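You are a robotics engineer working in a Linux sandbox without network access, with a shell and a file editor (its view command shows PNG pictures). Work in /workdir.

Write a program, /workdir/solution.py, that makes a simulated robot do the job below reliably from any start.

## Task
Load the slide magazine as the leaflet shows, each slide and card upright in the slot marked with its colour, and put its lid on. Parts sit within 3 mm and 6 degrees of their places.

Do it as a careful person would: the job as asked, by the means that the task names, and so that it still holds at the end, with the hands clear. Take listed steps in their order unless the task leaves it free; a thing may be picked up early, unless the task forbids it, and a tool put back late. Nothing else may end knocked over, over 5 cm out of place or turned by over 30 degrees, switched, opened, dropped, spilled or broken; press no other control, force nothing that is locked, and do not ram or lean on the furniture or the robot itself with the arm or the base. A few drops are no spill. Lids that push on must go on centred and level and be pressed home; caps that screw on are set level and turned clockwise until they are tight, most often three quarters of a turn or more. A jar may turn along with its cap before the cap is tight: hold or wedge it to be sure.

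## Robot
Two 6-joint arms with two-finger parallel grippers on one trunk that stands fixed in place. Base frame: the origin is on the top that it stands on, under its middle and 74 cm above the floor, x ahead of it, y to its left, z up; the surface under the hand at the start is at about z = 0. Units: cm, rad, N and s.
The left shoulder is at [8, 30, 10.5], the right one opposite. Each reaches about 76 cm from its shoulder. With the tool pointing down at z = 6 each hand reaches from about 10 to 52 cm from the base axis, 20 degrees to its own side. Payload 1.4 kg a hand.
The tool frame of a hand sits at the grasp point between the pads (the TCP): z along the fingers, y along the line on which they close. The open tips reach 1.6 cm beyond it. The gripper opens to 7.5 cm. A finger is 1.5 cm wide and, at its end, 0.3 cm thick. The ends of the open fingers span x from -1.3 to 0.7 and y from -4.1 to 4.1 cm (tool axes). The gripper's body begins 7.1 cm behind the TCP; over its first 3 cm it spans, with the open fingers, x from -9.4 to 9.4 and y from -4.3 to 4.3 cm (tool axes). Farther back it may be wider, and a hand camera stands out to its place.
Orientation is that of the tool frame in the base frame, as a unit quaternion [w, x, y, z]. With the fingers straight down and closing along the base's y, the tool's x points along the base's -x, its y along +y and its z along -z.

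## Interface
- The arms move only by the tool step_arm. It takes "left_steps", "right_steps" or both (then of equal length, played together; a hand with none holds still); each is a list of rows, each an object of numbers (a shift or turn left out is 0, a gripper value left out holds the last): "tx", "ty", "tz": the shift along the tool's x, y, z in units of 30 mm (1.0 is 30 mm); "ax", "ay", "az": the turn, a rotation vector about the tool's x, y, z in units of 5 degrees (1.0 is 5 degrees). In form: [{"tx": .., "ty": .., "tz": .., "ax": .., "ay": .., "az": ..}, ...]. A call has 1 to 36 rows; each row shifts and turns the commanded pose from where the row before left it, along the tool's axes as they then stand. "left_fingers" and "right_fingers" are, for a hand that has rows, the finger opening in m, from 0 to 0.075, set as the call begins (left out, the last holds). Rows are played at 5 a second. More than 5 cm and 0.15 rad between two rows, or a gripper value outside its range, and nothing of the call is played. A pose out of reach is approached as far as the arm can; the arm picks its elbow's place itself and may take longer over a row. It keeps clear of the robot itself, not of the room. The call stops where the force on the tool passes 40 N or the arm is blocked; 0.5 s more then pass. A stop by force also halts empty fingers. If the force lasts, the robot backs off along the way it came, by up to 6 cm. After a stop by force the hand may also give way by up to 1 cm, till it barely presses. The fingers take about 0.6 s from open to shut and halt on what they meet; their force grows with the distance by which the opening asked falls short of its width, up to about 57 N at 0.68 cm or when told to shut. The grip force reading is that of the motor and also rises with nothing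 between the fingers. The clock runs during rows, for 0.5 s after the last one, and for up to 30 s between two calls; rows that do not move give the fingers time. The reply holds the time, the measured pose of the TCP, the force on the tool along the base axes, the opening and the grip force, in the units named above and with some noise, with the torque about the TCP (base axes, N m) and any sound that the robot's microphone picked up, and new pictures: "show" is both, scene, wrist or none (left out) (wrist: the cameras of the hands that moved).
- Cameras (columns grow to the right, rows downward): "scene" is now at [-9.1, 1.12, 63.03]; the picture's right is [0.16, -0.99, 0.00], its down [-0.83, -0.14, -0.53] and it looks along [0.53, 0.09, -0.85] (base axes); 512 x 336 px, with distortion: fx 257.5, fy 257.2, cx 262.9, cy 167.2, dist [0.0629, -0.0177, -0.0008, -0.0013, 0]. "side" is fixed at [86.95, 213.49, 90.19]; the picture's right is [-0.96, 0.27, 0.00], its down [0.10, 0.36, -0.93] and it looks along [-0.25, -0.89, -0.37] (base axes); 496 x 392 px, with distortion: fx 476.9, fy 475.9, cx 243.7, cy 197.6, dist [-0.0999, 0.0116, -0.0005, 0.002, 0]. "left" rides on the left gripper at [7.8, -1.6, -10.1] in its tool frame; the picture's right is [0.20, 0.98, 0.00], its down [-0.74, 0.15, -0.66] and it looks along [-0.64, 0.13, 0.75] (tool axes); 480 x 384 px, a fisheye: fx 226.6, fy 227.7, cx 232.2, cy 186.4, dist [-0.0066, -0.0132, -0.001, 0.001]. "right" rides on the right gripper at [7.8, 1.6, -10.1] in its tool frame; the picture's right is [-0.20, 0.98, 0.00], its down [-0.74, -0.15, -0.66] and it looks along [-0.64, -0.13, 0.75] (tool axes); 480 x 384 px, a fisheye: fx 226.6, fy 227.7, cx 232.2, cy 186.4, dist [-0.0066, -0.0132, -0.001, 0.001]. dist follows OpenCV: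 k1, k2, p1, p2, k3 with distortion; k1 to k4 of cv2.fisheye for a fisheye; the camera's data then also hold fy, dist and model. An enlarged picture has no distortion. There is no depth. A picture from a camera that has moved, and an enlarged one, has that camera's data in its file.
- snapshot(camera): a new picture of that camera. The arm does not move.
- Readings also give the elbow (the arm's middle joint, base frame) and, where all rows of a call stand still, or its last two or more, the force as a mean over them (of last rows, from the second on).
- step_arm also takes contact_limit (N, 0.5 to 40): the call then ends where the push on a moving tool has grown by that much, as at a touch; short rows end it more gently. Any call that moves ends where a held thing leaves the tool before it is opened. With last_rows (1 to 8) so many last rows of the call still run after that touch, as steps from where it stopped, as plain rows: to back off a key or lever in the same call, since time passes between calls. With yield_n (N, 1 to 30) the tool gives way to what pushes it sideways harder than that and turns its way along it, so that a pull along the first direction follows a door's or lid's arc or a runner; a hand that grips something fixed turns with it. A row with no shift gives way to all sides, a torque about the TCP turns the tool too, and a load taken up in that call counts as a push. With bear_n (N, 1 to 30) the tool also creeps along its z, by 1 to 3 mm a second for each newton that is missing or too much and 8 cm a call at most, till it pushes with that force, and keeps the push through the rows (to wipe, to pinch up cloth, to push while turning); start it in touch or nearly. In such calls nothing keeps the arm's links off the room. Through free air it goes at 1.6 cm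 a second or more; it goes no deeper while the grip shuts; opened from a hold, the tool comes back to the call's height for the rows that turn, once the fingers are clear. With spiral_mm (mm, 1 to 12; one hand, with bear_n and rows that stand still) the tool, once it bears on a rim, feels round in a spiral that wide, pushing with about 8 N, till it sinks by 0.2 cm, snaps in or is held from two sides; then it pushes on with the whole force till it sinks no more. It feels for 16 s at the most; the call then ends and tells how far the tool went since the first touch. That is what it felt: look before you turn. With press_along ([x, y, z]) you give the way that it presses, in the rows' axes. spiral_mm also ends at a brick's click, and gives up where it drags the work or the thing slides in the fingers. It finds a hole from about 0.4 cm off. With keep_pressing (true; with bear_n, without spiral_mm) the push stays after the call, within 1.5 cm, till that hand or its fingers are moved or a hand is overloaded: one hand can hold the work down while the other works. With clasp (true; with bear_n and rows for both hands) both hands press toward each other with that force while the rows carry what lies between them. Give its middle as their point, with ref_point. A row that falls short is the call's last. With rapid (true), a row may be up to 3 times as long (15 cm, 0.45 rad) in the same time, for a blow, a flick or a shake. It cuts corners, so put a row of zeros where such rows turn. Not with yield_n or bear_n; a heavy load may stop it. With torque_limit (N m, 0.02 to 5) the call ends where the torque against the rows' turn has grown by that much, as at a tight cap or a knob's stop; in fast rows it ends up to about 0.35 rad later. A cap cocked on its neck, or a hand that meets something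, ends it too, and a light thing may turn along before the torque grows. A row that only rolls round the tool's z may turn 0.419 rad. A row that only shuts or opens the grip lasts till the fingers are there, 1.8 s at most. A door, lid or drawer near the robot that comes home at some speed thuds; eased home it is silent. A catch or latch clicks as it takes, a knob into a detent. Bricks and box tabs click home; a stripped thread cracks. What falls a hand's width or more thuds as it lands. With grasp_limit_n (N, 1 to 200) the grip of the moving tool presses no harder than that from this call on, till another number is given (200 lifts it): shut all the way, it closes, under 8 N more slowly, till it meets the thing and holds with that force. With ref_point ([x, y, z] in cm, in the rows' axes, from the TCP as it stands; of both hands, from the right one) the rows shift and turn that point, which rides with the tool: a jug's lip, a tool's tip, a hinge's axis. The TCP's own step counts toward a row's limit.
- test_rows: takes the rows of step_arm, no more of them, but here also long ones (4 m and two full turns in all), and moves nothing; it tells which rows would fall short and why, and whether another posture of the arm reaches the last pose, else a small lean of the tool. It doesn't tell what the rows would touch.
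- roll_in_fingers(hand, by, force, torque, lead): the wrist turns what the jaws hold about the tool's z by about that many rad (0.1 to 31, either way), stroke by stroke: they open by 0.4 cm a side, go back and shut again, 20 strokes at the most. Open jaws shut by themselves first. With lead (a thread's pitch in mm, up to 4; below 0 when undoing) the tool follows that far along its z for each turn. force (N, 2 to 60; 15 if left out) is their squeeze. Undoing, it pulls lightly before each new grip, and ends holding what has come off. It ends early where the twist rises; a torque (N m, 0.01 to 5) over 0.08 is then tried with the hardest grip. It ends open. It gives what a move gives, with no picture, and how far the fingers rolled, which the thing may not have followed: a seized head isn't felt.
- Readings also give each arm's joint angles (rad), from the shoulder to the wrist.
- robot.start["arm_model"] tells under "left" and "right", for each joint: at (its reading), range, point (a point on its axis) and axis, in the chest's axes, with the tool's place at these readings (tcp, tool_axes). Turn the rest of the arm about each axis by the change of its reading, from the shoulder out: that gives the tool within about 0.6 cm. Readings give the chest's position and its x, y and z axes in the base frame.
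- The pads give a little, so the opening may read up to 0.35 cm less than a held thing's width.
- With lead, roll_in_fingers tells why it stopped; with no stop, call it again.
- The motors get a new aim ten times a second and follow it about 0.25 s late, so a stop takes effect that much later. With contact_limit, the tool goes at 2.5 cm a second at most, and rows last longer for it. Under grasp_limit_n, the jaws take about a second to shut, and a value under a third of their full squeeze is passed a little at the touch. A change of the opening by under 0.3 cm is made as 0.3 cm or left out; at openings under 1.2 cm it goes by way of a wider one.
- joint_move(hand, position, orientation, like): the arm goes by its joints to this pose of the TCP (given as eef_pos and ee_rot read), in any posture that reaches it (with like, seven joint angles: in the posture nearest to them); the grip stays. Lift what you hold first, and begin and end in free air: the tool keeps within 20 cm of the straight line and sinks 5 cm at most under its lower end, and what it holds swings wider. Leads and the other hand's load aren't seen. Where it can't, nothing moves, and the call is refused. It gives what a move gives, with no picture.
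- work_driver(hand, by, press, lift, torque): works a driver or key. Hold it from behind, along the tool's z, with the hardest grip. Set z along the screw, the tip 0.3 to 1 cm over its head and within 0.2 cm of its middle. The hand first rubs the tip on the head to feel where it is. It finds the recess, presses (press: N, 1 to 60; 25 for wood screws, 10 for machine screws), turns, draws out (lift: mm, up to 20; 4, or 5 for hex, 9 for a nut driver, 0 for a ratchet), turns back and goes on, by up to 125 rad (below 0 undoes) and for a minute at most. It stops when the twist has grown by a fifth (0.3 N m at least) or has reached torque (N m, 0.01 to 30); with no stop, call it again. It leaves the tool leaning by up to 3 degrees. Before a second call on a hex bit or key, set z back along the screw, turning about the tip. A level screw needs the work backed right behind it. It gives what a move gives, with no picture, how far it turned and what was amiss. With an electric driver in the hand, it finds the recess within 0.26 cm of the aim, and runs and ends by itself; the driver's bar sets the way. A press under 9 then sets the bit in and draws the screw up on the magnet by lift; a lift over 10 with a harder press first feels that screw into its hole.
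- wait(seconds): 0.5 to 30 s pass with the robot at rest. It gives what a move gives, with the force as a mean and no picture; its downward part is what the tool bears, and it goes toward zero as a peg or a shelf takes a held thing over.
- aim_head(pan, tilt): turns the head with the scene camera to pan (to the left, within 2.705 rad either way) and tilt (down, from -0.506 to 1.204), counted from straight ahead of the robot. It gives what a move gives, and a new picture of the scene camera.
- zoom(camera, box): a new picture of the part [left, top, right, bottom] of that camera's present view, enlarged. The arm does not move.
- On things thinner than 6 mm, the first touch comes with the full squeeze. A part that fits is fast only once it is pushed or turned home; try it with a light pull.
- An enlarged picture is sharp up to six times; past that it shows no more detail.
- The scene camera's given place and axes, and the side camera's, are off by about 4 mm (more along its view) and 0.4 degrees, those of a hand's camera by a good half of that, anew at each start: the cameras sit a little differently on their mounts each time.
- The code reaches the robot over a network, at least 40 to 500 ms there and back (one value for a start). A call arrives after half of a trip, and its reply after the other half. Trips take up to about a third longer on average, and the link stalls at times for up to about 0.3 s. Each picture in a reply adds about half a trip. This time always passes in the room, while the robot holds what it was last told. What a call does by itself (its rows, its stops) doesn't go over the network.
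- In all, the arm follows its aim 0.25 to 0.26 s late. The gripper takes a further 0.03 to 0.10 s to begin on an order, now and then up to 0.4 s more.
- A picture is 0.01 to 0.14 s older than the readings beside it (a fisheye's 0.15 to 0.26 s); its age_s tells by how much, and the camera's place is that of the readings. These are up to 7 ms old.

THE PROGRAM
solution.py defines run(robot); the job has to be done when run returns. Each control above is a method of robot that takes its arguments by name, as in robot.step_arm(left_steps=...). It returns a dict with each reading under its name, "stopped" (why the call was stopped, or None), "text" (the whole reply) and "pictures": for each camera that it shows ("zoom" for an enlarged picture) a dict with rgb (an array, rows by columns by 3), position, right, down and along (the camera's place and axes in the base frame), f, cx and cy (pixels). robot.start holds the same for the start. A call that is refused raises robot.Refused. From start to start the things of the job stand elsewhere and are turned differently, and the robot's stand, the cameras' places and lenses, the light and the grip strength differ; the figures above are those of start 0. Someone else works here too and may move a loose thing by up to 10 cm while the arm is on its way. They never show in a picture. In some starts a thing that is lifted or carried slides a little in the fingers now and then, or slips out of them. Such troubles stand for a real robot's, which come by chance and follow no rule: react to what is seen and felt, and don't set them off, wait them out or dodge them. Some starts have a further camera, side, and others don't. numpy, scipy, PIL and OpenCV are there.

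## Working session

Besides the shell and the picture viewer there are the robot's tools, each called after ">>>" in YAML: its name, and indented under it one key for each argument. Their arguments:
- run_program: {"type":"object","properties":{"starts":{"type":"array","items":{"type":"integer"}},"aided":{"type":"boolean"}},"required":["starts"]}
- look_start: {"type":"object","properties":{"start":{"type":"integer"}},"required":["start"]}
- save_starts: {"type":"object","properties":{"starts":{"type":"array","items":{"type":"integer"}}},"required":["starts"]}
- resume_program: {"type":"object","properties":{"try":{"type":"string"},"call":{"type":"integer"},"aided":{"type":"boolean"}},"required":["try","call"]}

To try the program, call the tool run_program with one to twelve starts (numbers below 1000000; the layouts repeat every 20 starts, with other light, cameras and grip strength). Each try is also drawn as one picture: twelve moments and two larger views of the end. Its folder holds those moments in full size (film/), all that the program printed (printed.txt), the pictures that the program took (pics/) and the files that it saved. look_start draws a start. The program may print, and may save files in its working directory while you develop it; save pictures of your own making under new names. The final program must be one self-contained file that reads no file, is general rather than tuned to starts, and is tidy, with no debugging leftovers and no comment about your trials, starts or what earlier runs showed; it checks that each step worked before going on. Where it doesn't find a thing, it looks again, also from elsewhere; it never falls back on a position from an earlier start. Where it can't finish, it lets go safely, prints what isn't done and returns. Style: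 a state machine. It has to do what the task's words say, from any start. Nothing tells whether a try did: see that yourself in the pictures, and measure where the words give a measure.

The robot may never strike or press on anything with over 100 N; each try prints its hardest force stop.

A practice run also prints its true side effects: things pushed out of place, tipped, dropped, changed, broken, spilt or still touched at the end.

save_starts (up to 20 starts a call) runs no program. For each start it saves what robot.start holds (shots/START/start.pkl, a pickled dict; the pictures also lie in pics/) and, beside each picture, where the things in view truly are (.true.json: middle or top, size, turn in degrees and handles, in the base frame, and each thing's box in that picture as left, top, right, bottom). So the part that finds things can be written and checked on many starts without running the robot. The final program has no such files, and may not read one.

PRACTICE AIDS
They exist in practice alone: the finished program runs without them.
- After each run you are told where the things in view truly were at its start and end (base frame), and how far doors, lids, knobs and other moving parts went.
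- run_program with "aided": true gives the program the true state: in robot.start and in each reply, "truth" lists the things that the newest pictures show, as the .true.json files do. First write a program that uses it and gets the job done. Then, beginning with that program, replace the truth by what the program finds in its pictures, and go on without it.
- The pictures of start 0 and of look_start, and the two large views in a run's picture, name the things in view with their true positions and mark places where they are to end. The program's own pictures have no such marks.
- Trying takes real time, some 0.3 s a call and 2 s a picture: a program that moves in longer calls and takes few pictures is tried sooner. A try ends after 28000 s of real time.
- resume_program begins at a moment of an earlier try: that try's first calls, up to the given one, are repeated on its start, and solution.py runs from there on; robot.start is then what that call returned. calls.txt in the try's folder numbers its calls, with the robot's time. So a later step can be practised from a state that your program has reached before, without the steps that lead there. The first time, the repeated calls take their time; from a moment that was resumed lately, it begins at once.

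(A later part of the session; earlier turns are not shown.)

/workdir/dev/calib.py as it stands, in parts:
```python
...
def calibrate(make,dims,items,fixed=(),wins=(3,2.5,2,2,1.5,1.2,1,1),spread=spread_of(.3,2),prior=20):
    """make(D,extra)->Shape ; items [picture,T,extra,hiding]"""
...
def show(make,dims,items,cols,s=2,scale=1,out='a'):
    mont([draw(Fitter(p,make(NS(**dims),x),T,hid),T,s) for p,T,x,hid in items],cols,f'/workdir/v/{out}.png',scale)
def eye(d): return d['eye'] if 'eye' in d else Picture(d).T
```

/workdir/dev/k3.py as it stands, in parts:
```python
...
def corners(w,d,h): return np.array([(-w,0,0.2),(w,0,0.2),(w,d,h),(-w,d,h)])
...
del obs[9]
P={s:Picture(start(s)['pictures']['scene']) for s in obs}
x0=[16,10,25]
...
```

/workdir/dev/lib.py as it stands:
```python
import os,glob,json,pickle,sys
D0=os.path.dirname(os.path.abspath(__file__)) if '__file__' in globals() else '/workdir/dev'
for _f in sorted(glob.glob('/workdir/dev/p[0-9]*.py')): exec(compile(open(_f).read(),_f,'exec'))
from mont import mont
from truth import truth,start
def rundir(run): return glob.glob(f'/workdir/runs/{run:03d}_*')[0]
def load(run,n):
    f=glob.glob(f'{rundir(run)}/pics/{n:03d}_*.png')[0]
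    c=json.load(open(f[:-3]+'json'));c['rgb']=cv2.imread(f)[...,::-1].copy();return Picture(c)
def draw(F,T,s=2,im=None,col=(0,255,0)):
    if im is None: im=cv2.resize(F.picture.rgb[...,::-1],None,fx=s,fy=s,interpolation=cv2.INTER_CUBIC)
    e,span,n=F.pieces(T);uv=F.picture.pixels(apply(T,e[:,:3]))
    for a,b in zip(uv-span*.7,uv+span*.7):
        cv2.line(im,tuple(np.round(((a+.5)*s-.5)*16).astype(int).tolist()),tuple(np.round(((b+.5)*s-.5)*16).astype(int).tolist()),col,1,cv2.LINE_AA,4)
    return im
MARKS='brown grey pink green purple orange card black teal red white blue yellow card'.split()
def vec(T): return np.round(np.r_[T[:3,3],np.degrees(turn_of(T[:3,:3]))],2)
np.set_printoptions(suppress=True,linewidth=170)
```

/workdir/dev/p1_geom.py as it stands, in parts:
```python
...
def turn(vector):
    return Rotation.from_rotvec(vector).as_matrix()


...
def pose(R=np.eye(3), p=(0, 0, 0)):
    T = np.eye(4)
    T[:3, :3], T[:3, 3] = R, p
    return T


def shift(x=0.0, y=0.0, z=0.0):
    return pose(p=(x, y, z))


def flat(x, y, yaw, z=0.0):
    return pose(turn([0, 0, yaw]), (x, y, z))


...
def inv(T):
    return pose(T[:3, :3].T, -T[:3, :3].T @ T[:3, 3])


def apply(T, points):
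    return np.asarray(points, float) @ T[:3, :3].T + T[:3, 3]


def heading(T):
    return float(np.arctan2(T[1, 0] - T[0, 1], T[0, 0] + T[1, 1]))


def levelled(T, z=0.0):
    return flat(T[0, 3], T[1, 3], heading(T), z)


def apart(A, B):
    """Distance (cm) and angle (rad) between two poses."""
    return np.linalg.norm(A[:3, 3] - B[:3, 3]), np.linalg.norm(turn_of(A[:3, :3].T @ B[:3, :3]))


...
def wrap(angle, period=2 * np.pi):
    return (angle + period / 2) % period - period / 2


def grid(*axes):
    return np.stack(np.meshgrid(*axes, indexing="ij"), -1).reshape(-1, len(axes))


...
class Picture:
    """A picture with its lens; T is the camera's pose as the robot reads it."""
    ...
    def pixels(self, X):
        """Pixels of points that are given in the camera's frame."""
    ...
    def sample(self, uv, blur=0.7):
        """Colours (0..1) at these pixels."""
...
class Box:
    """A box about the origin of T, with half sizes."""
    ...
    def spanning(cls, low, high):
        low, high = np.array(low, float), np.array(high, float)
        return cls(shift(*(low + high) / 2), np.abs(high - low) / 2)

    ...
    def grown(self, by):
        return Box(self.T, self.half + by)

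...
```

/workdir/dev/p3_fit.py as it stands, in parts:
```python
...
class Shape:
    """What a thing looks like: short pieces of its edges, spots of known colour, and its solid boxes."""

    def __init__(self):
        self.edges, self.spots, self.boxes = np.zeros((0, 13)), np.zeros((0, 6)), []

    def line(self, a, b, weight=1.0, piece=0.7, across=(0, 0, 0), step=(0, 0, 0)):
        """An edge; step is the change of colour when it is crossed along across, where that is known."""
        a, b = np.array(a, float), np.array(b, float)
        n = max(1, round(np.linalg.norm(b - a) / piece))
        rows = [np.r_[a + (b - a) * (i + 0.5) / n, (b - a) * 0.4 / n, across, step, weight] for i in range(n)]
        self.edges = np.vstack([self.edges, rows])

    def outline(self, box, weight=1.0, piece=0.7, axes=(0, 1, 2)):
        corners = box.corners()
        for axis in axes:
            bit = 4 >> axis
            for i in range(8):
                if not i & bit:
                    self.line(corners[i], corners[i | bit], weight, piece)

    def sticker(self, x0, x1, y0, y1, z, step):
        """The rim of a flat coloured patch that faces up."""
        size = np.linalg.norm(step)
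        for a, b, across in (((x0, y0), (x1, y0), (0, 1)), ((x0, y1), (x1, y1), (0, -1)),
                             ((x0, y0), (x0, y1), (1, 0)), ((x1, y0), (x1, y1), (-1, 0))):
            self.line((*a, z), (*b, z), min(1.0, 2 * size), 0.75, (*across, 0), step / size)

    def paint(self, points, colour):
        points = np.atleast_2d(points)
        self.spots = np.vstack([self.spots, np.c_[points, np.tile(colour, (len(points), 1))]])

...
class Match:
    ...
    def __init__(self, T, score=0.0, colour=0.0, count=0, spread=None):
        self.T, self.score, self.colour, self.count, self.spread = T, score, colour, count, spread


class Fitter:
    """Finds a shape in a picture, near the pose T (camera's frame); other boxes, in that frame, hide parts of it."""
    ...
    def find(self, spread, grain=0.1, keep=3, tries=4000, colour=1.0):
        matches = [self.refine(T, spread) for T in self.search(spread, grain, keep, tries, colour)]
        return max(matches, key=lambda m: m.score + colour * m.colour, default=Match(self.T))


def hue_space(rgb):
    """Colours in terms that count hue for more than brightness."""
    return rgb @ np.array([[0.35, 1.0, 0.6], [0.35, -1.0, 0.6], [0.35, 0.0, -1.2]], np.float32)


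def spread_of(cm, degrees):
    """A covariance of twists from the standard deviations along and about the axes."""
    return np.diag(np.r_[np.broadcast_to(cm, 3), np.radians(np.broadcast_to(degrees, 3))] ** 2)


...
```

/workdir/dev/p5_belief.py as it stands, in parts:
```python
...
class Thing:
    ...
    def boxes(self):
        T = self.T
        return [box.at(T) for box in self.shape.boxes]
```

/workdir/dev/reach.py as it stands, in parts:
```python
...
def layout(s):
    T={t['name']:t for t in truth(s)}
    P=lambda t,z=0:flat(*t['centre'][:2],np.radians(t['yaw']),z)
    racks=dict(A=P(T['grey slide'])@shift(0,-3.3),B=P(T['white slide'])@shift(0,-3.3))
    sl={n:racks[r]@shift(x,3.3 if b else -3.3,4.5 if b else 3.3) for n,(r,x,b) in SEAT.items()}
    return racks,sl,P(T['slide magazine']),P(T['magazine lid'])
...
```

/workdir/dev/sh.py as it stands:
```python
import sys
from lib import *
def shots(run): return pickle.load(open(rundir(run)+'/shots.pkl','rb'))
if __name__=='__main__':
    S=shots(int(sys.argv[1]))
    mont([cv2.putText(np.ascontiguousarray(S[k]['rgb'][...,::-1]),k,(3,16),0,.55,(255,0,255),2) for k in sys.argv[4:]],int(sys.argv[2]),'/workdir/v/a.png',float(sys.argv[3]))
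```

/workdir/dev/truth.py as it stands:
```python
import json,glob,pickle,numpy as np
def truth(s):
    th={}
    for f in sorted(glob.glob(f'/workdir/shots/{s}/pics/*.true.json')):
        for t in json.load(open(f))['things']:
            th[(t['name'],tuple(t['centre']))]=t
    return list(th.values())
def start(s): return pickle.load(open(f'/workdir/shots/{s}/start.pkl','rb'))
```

View /workdir/v/a.png

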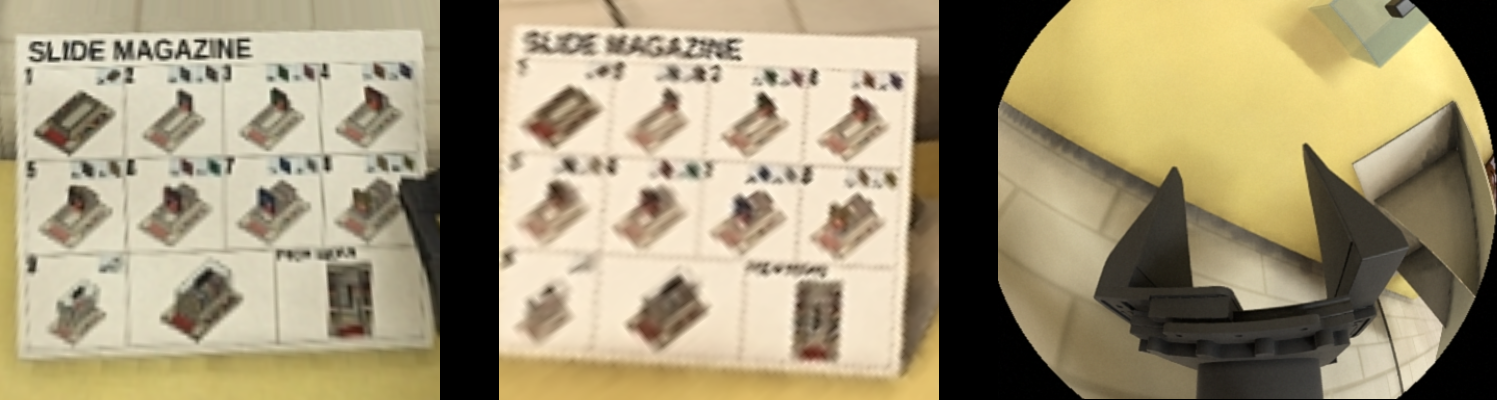

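```bash
cd /workdir/dev; cp p4_kit.py old_p4.txt; cat > p4_kit.py <<'E'

# ---------------------------------------------------------------- the kit

ORDER = ("brown", "grey", "pink", "green", "purple", "orange", "card",
         "black", "teal", "red", "white", "blue", "yellow", "card")
PALETTE = {name: np.array(rgb) / 255 for name, rgb in {
    "brown": (112, 62, 42), "grey": (140, 140, 140), "pink": (232, 125, 165), "green": (50, 135, 50),
    "purple": (110, 55, 145), "orange": (245, 120, 35), "card": (228, 195, 125), "black": (52, 52, 50),
    "teal": (40, 170, 155), "red": (205, 45, 42), "white": (235, 232, 222), "blue": (50, 75, 175),
    "yellow": (240, 205, 35)}.items()}
PLATE, WALL, LABEL = np.array([0.76, 0.74, 0.69]), np.array([0.62, 0.59, 0.5]), np.array([0.82, 0.2, 0.19])
WOOD, TOP, TINT = np.array([0.42, 0.22, 0.13]), np.array([0.85, 0.78, 0.42]), np.array([0.62, 0.65, 0.52])
PAPER, BLACK = np.array([0.88, 0.85, 0.75]), np.array([0.13, 0.13, 0.13])

DECK, FLOOR, LEDGE, RIM = 1.5, 1.6, 2.45, 3.81
SLIDE = np.array([2.5, 0.15, 2.5])
GROOVES = ((-3.3, 0.8), (3.3, 2.0))
SEATS = [shift(x, y, z + SLIDE[2]) for (y, z), xs in zip(GROOVES, ((-12, -4, 4, 12), (-8, 0, 8))) for x in xs]
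LID_BODY, LID_BAR = Box.spanning((-3.3, -6.35, 0), (3.3, 6.35, 5.6)), Box.spanning((-0.58, -2.4, 5.6), (0.58, 2.4, 7.16))
LID_SEAT = shift(0, 0.78, LEDGE)


def slot(k):
    """Where the middle of a slide is, in the magazine's frame, when it stands in slot k."""
    return shift(0, 5.99 - 0.8 * k, FLOOR + SLIDE[2])


def magazine_shape():
    """x runs along the slots, y from the label to the far end."""
    s = Shape([Box.spanning((-5.4, -8.25, 0), (5.4, 8.25, DECK)), Box.spanning((-3.38, -5.62, 0), (3.38, 7.18, LEDGE)),
               Box.spanning((-2.95, -5.19, 0), (2.95, 6.77, 3.3)),
               *[Box.spanning((side * 2.72, -5.19, 0), (side * 2.78, 6.77, RIM)) for side in (-1, 1)]])
    s.sticker(-2.99, 2.99, -7.91, -6.0, DECK, LABEL - PLATE)
    s.paint(grid(np.linspace(-2.7, 2.7, 7), [-7.7, -6.25], [DECK]), LABEL)
    s.paint(grid([-4.8, -3.8, 3.8, 4.8], [-7.5, -6.5, -5.5, 7.0, 7.7], [DECK]), PLATE)
    s.paint(grid([-2.4, 0, 2.4], np.linspace(-4, 6, 5), [3.5]), WALL)
    for side in (-1, 1):
        for k, name in enumerate(ORDER):
            y = slot(k)[1, 3]
            s.sticker(*sorted((side * 3.57, side * 5.08)), y - 0.35, y + 0.35, DECK, PALETTE[name] - PLATE)
            s.paint(grid(side * np.array([3.95, 4.4, 4.85]), [y], [DECK]), PALETTE[name])
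            if k:
                crest = (side * 2.03, y + 0.4, 3.63)
                s.line(crest, (side * 2.6, *crest[1:]), 0.4)
                for flank in (y + 0.18, y + 0.62):
                    s.line((crest[0], flank, 3.3), (side * 2.6, flank, 3.3), 0.3)
                    s.line((crest[0], flank, 3.3), crest, 0.3)
        for x, z in ((3.38, LEDGE), (2.95, 3.55), (2.75, RIM)):
            s.line((side * x, -5, z), (side * x, 6.6, z), 0.5)
    for y in (-5.62, 7.18):
        s.line((-3.2, y, LEDGE), (3.2, y, LEDGE), 0.3)
    return s


def rack_shape():
    """x runs along the two grooves; the one at +y is a step higher."""
    s = Shape([Box.spanning((-15, -4.5, 0), (15, 4.5, 0.8)), Box.spanning((-15, 2.13, 0.8), (15, 4.5, 2.0)),
               *[Box.spanning((-15, y + side * 0.21, z), (15, y + side * 0.96, z + 1.2))
                 for y, z in GROOVES for side in (-1, 1)]])
    for box in s.boxes:
        s.outline(box, 0.7, 1.5, axes=[0])
        s.outline(box, 1.0, 0.8, axes=[1, 2])
    along = np.linspace(-14, 14, 10)
    for y, z in ((-3.9, 2.0), (-1.2, 0.8), (1.0, 0.8), (2.7, 3.2), (3.9, 3.2)):
        s.paint(grid(along, [y], [z]), WOOD)
    s.paint(grid(along, [-5.6, 5.6], [0]), TOP)
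    return s


def slide_shape(name):
    """x runs along the top edge and y through the faces."""
    s = Shape([Box(np.eye(4), SLIDE)] + [Box.spanning((-1.25, -0.15, 2.5), (1.25, 0.15, 3.4))] * (name == "card"))
    for box in s.boxes:
        trimmed = box.grown(-0.012)
        s.outline(trimmed, 0.5, 0.6, axes=[0, 2])
        s.outline(trimmed, 2.0, axes=[1])
    return s


def lid_shape():
    s = Shape([LID_BODY, LID_BAR])
    for box in s.boxes:
        s.outline(box)
    s.paint(grid([-2.6, 2.6], np.linspace(-5.5, 5.5, 6), [5.6]), TINT)
    s.paint(grid([-1, 1], [-5.5, -4.5, 4.5, 5.5], [5.6]), TINT)
    s.paint(grid([0], np.linspace(-1.9, 1.9, 8), [7.16]), BLACK)
    return s


def leaflet_shape():
    """The board leans back along y from its foot on the x axis; a plate and a prop stand behind it."""
    board = pose(turn([LEAFLET['lean'], 0, 0]), (0, 0, 0.2))
    W, L = LEAFLET['w'], LEAFLET['l']
    s = Shape()
    s.outline(Box(board @ shift(0, L / 2), (W, L / 2, 0)), 0.5, 2.0, axes=[0, 1])
    s.paint(apply(board, grid(np.linspace(-W + 1.5, W - 1.5, 9), np.linspace(1.5, L - 1.5, 6), [0])), PAPER)
    s.paint(grid(np.linspace(-W, W, 12), [-2.0], [0]), TOP)
    s.paint(grid([-W - 2, W + 2], [0, 1.5, 3], [0]), TOP)
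    s.boxes = [Box(board @ shift(0, L / 2, -3.05), (W, L / 2, 3)), Box.spanning((-W, 3, 0), (W, 19, 4)),
               Box.spanning((-W, 10, 0), (W, 19, 18))]
    return s


LEAFLET = dict(w=19.6, l=30.7, lean=1.10)


def fingers_shape(opening):
    """The fingers' outline as the hand's camera sees it when they are wide open, in the tool frame."""
    s, darker = Shape(), -np.ones(3) / np.sqrt(3)
    for side in (-1, 1):
        heel, toe, nail, waist, root, back = [(x, side * (opening / 2 + y), z) for x, y, z in (
            (-0.57, 0, 1.44), (0.73, 0, 1.44), (0.73, 0.26, 1.44), (0.75, 0.72, -1.26), (0.95, 1.43, -3.5), (-4.49, 0, -4))]
        s.line(toe, heel, 1, 0.4, (0, 0, -1), darker)
        s.line(heel, back, 1, 0.5, (1, 0, 0), darker)
        s.line(toe, nail, 2, 0.4, (0, 0, -1), darker)
        s.line(nail, waist, 1, 0.4, (0, -side, 0), darker)
        s.line(waist, root, 1, 0.5, (0, -side, 0), darker)
    return s
E
python3 - <<'E'
s=open('p3_fit.py').read()
s=s.replace('''    def __init__(self):
        self.edges, self.spots, self.boxes = np.zeros((0, 13)), np.zeros((0, 6)), []
''','''    def __init__(self, boxes=()):
        self.edges, self.spots, self.boxes = np.zeros((0, 13)), np.zeros((0, 6)), list(boxes)
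''')
s=s.replace('''def hue_space(rgb):''','''def sweep(picture, eye, shape, keep, margin=2.5):
    """The likeliest few places of a shape on the whole table, by its colours and those of the bare top round it."""
    (x, y), t = np.abs(shape.boxes[0].corners()).max(0)[:2] + margin, np.linspace(-1, 1, 7)
    spots = shape.spots[::1 + len(shape.spots) // 90]
    if margin:
        ring = np.vstack([grid(x * t, [-y, y], [0]), grid([-x, x], y * t, [0])])
        spots = np.vstack([spots, np.c_[ring, np.tile(TOP, (len(ring), 1))]])
    xs, ys, pad = np.arange(-35.0, 121), np.arange(-100.0, 101), 30
    levels = {z: hue_space(picture.sample(picture.pixels(apply(inv(eye), grid(xs, ys, [z]))), 1.0))
              .reshape(len(xs), len(ys), 3) for z in set(spots[:, 2].round())}
    want = hue_space(spots[:, 3:]).astype(np.float32)
    want -= want.mean(0)
    yaws, scores = np.arange(48) * np.pi / 24, []
    for yaw in yaws:
        cells = apply(flat(pad, pad, yaw), spots[:, :3]).round().astype(int)
        got = np.stack([levels[z][i:i - 2 * pad, j:j - 2 * pad] for i, j, z in cells])
        got -= got.mean(0)
        power = (want ** 2).sum()
        scores.append(np.einsum("nxyc,nc->xy", got, want) / np.sqrt(power * (np.einsum("nxyc,nxyc->xy", got, got) + 0.3 * power)))
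    scores, places, found = np.ravel(scores), grid(yaws, xs[pad:-pad], ys[pad:-pad]), []
    for _ in range(keep):
        yaw, x, y = places[scores.argmax()]
        found.append(flat(x, y, yaw))
        scores[(np.hypot(*(places[:, 1:] - (x, y)).T) < 8) & (np.abs(wrap(places[:, 0] - yaw, np.pi)) < 0.6)] = -1
    return found


def hue_space(rgb):''')
open('p3_fit.py','w').write(s)
E
cat > k4.py <<'E'
from calib import *
from reach import layout
shapes=dict(mag=magazine_shape(),rack=rack_shape(),lid=lid_shape(),leaf=leaflet_shape());items=[]
for s in range(19):
    p=Picture(start(s)['pictures']['scene']);racks,sl,mag,lid=layout(s);t0=time.time();out=[]
    for n,tr in(('mag',[mag]),('rack',list(racks.values())),('lid',[lid])):
        c=sweep(p,p.T,shapes[n],5)
        for T in tr:
            d=[apart(T,x)[0] for x in c];i=int(np.argmin(d));out.append(f'{n}:{i} {d[i]:.1f} {np.degrees(wrap(heading(T)-heading(c[i]),np.pi if n!="mag" else 2*np.pi)):.0f}')
    c=sweep(p,p.T,shapes['leaf'],3,0)
    ms=[Fitter(p,shapes['leaf'],inv(p.T)@T).find(spread_of([2.5,2,.3],[.4,.4,6]),grain=.6) for T in c]
    m=max(ms,key=lambda m:m.score+m.colour);items.append([p,m.T,0,[]])
    print(s,*out,'leaf',[round(float(m.score+m.colour),2) for m in ms],vec(p.T@m.T)[[0,1,5]],round(time.time()-t0,1))
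def leaf(D,x):
    LEAFLET.update(vars(D));return leaflet_shape()
for it in items: it[1]=inv(it[0].T)@levelled(it[0].T@it[1])
d=dict(LEAFLET);calibrate(leaf,d,items,spread=spread_of([3,3,.4],[.4,.4,10]))
show(leaf,d,items[::2][:9],3,s=1)
E
sed -i "s/^for f in \['p0_head','p1_geom','p2_kin'\].*/from lib import */; s/^ORDER=/RORDER=/" reach.py; python3 k4.py
```

```text
Traceback (most recent call last):
  File "/workdir/dev/k4.py", line 7, in <module>
    c=sweep(p,p.T,shapes[n],5)
  File "/workdir/dev/p3_fit.py", line 202, in sweep
    got = np.stack([levels[z][i:i - 2 * pad, j:j - 2 * pad] for i, j, z in cells])
                    ~~~~~~^^^
KeyError: np.int64(1)
```

View /workdir/v/a.png

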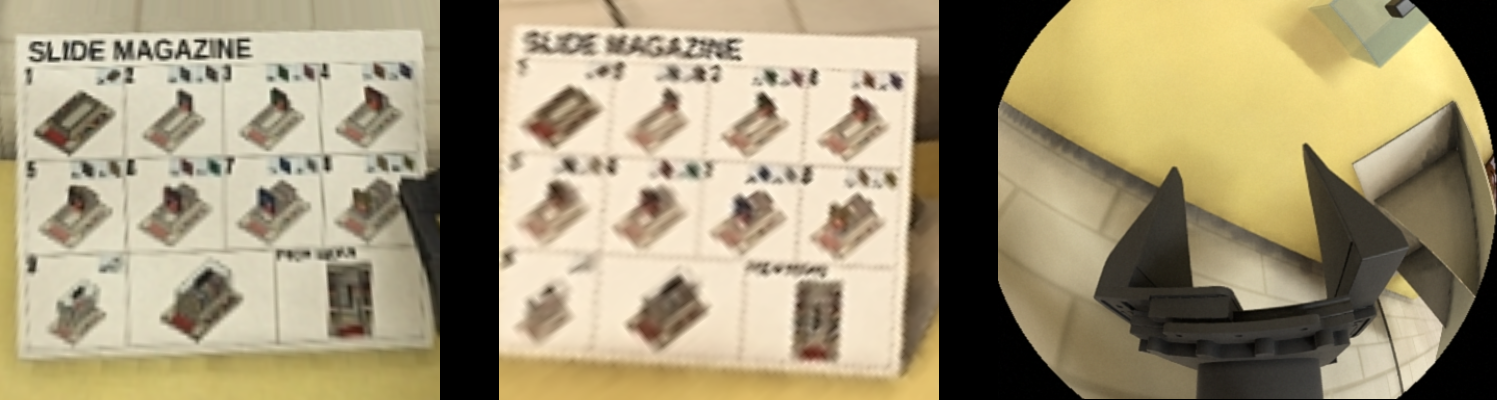

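```bash
cd /workdir/dev; python3 - <<'E'
s=open('p3_fit.py').read()
s=s.replace('''        cells = apply(flat(pad, pad, yaw), spots[:, :3]).round().astype(int)
        got = np.stack([levels[z][i:i - 2 * pad, j:j - 2 * pad] for i, j, z in cells])''','''        cells = apply(flat(pad, pad, yaw), spots[:, :3]).round().astype(int)
        got = np.stack([levels[z][i:i - 2 * pad, j:j - 2 * pad] for (i, j, _), z in zip(cells, spots[:, 2])])''').replace("set(spots[:, 2].round())","set(spots[:, 2])")
open('p3_fit.py','w').write(s)
E
python3 k4.py
```

```text
0 mag:0 0.6 2 rack:0 27.6 -1 rack:2 0.3 -1 lid:0 1.3 -3 leaf [1.47, 1.19, 1.19] [ 84.88  24.78 178.92] 3.0
1 mag:0 0.6 -5 rack:3 1.1 5 rack:1 1.0 -4 lid:0 0.4 -4 leaf [1.39, 1.51, 1.2] [ 90.33  19.77 173.27] 2.9
2 mag:0 0.5 -2 rack:0 2.2 2 rack:2 0.5 -4 lid:0 0.7 -10 leaf [1.16, 1.24, 0.88] [ 72.38 -18.09 -90.08] 2.7
3 mag:0 1.0 0 rack:1 23.3 4 rack:0 2.0 -0 lid:0 0.9 -18 leaf [1.31, 1.14, 1.39] [  58.21    7.28 -145.85] 2.9
4 mag:0 0.8 1 rack:1 1.4 7 rack:0 0.4 3 lid:0 0.9 16 leaf [1.35, 1.19, 1.34] [ 43.19  -7.25 -40.81] 3.0
5 mag:0 0.5 -0 rack:1 1.3 7 rack:0 0.7 -1 lid:0 1.4 38 leaf [1.34, 1.4, 1.39] [ 46.62 -10.63 -52.81] 3.0
6 mag:0 1.6 2 rack:0 1.3 -1 rack:1 1.6 0 lid:0 1.4 6 leaf [1.12, 1.14, 1.2] [  50.18    3.24 -119.52] 3.1
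7 mag:0 0.8 -3 rack:1 1.2 3 rack:0 0.9 -0 lid:3 33.0 -88 leaf [1.42, 1.29, 1.41] [ 42.05  -4.52 -51.01] 3.1
8 mag:0 0.6 6 rack:1 0.6 4 rack:0 1.2 2 lid:3 0.9 40 leaf [1.29, 1.39, 1.31] [ 85.15  19.48 174.9 ] 3.0
9 mag:0 1.7 -8 rack:0 1.3 6 rack:3 2.4 -4 lid:1 2.8 -14 leaf [1.39, 1.24, 1.39] [ 51.88  -3.31 -41.48] 3.3
10 mag:0 0.6 4 rack:1 26.0 28 rack:0 0.2 -5 lid:0 0.7 11 leaf [1.29, 1.31, 1.31] [  59.67    7.72 -138.57] 3.1
11 mag:0 0.9 5 rack:1 30.9 5 rack:0 0.8 -1 lid:0 0.4 2 leaf [1.3, 1.34, 1.33] [  56.83    4.15 -136.88] 3.0
12 mag:0 0.4 -2 rack:0 23.6 13 rack:1 0.9 -3 lid:0 0.6 10 leaf [1.37, 1.34, 1.37] [  57.15    6.04 -121.36] 3.1
13 mag:0 0.5 -2 rack:0 0.5 1 rack:2 1.4 1 lid:3 48.6 -39 leaf [1.2, 1.12, 1.2] [ 47.09  -6.97 -87.1 ] 3.0
14 mag:0 0.5 -1 rack:0 21.9 37 rack:1 1.3 -7 lid:0 0.1 11 leaf [1.39, 1.37, 1.36] [  60.75    9.11 -138.96] 2.9
15 mag:0 0.9 0 rack:1 19.4 29 rack:0 0.2 -3 lid:2 0.6 0 leaf [1.25, 1.36, 1.36] [  53.25   10.44 -132.31] 3.0
16 mag:0 1.2 8 rack:0 29.3 27 rack:1 0.7 -2 lid:0 0.9 -2 leaf [1.34, 1.36, 1.34] [ 88.15  21.79 177.21] 3.0
17 mag:0 1.0 4 rack:0 0.4 -1 rack:4 0.5 7 lid:1 79.0 -56 leaf [1.32, 1.36, 1.13] [ 51.4   -8.02 -35.88] 3.0
18 mag:0 1.2 -2 rack:1 21.0 24 rack:0 1.2 -7 lid:0 0.5 -3 leaf [1.33, 1.31, 1.24] [  50.49    6.01 -128.6 ] 2.9
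[0.73 0.66 0.6  0.88 0.83 0.81 0.77 0.81 0.57 0.83 0.85 0.86 0.84 0.81 0.88 0.86 0.66 0.83 0.86] w=19.44? l=30.39? lean=1.05
```

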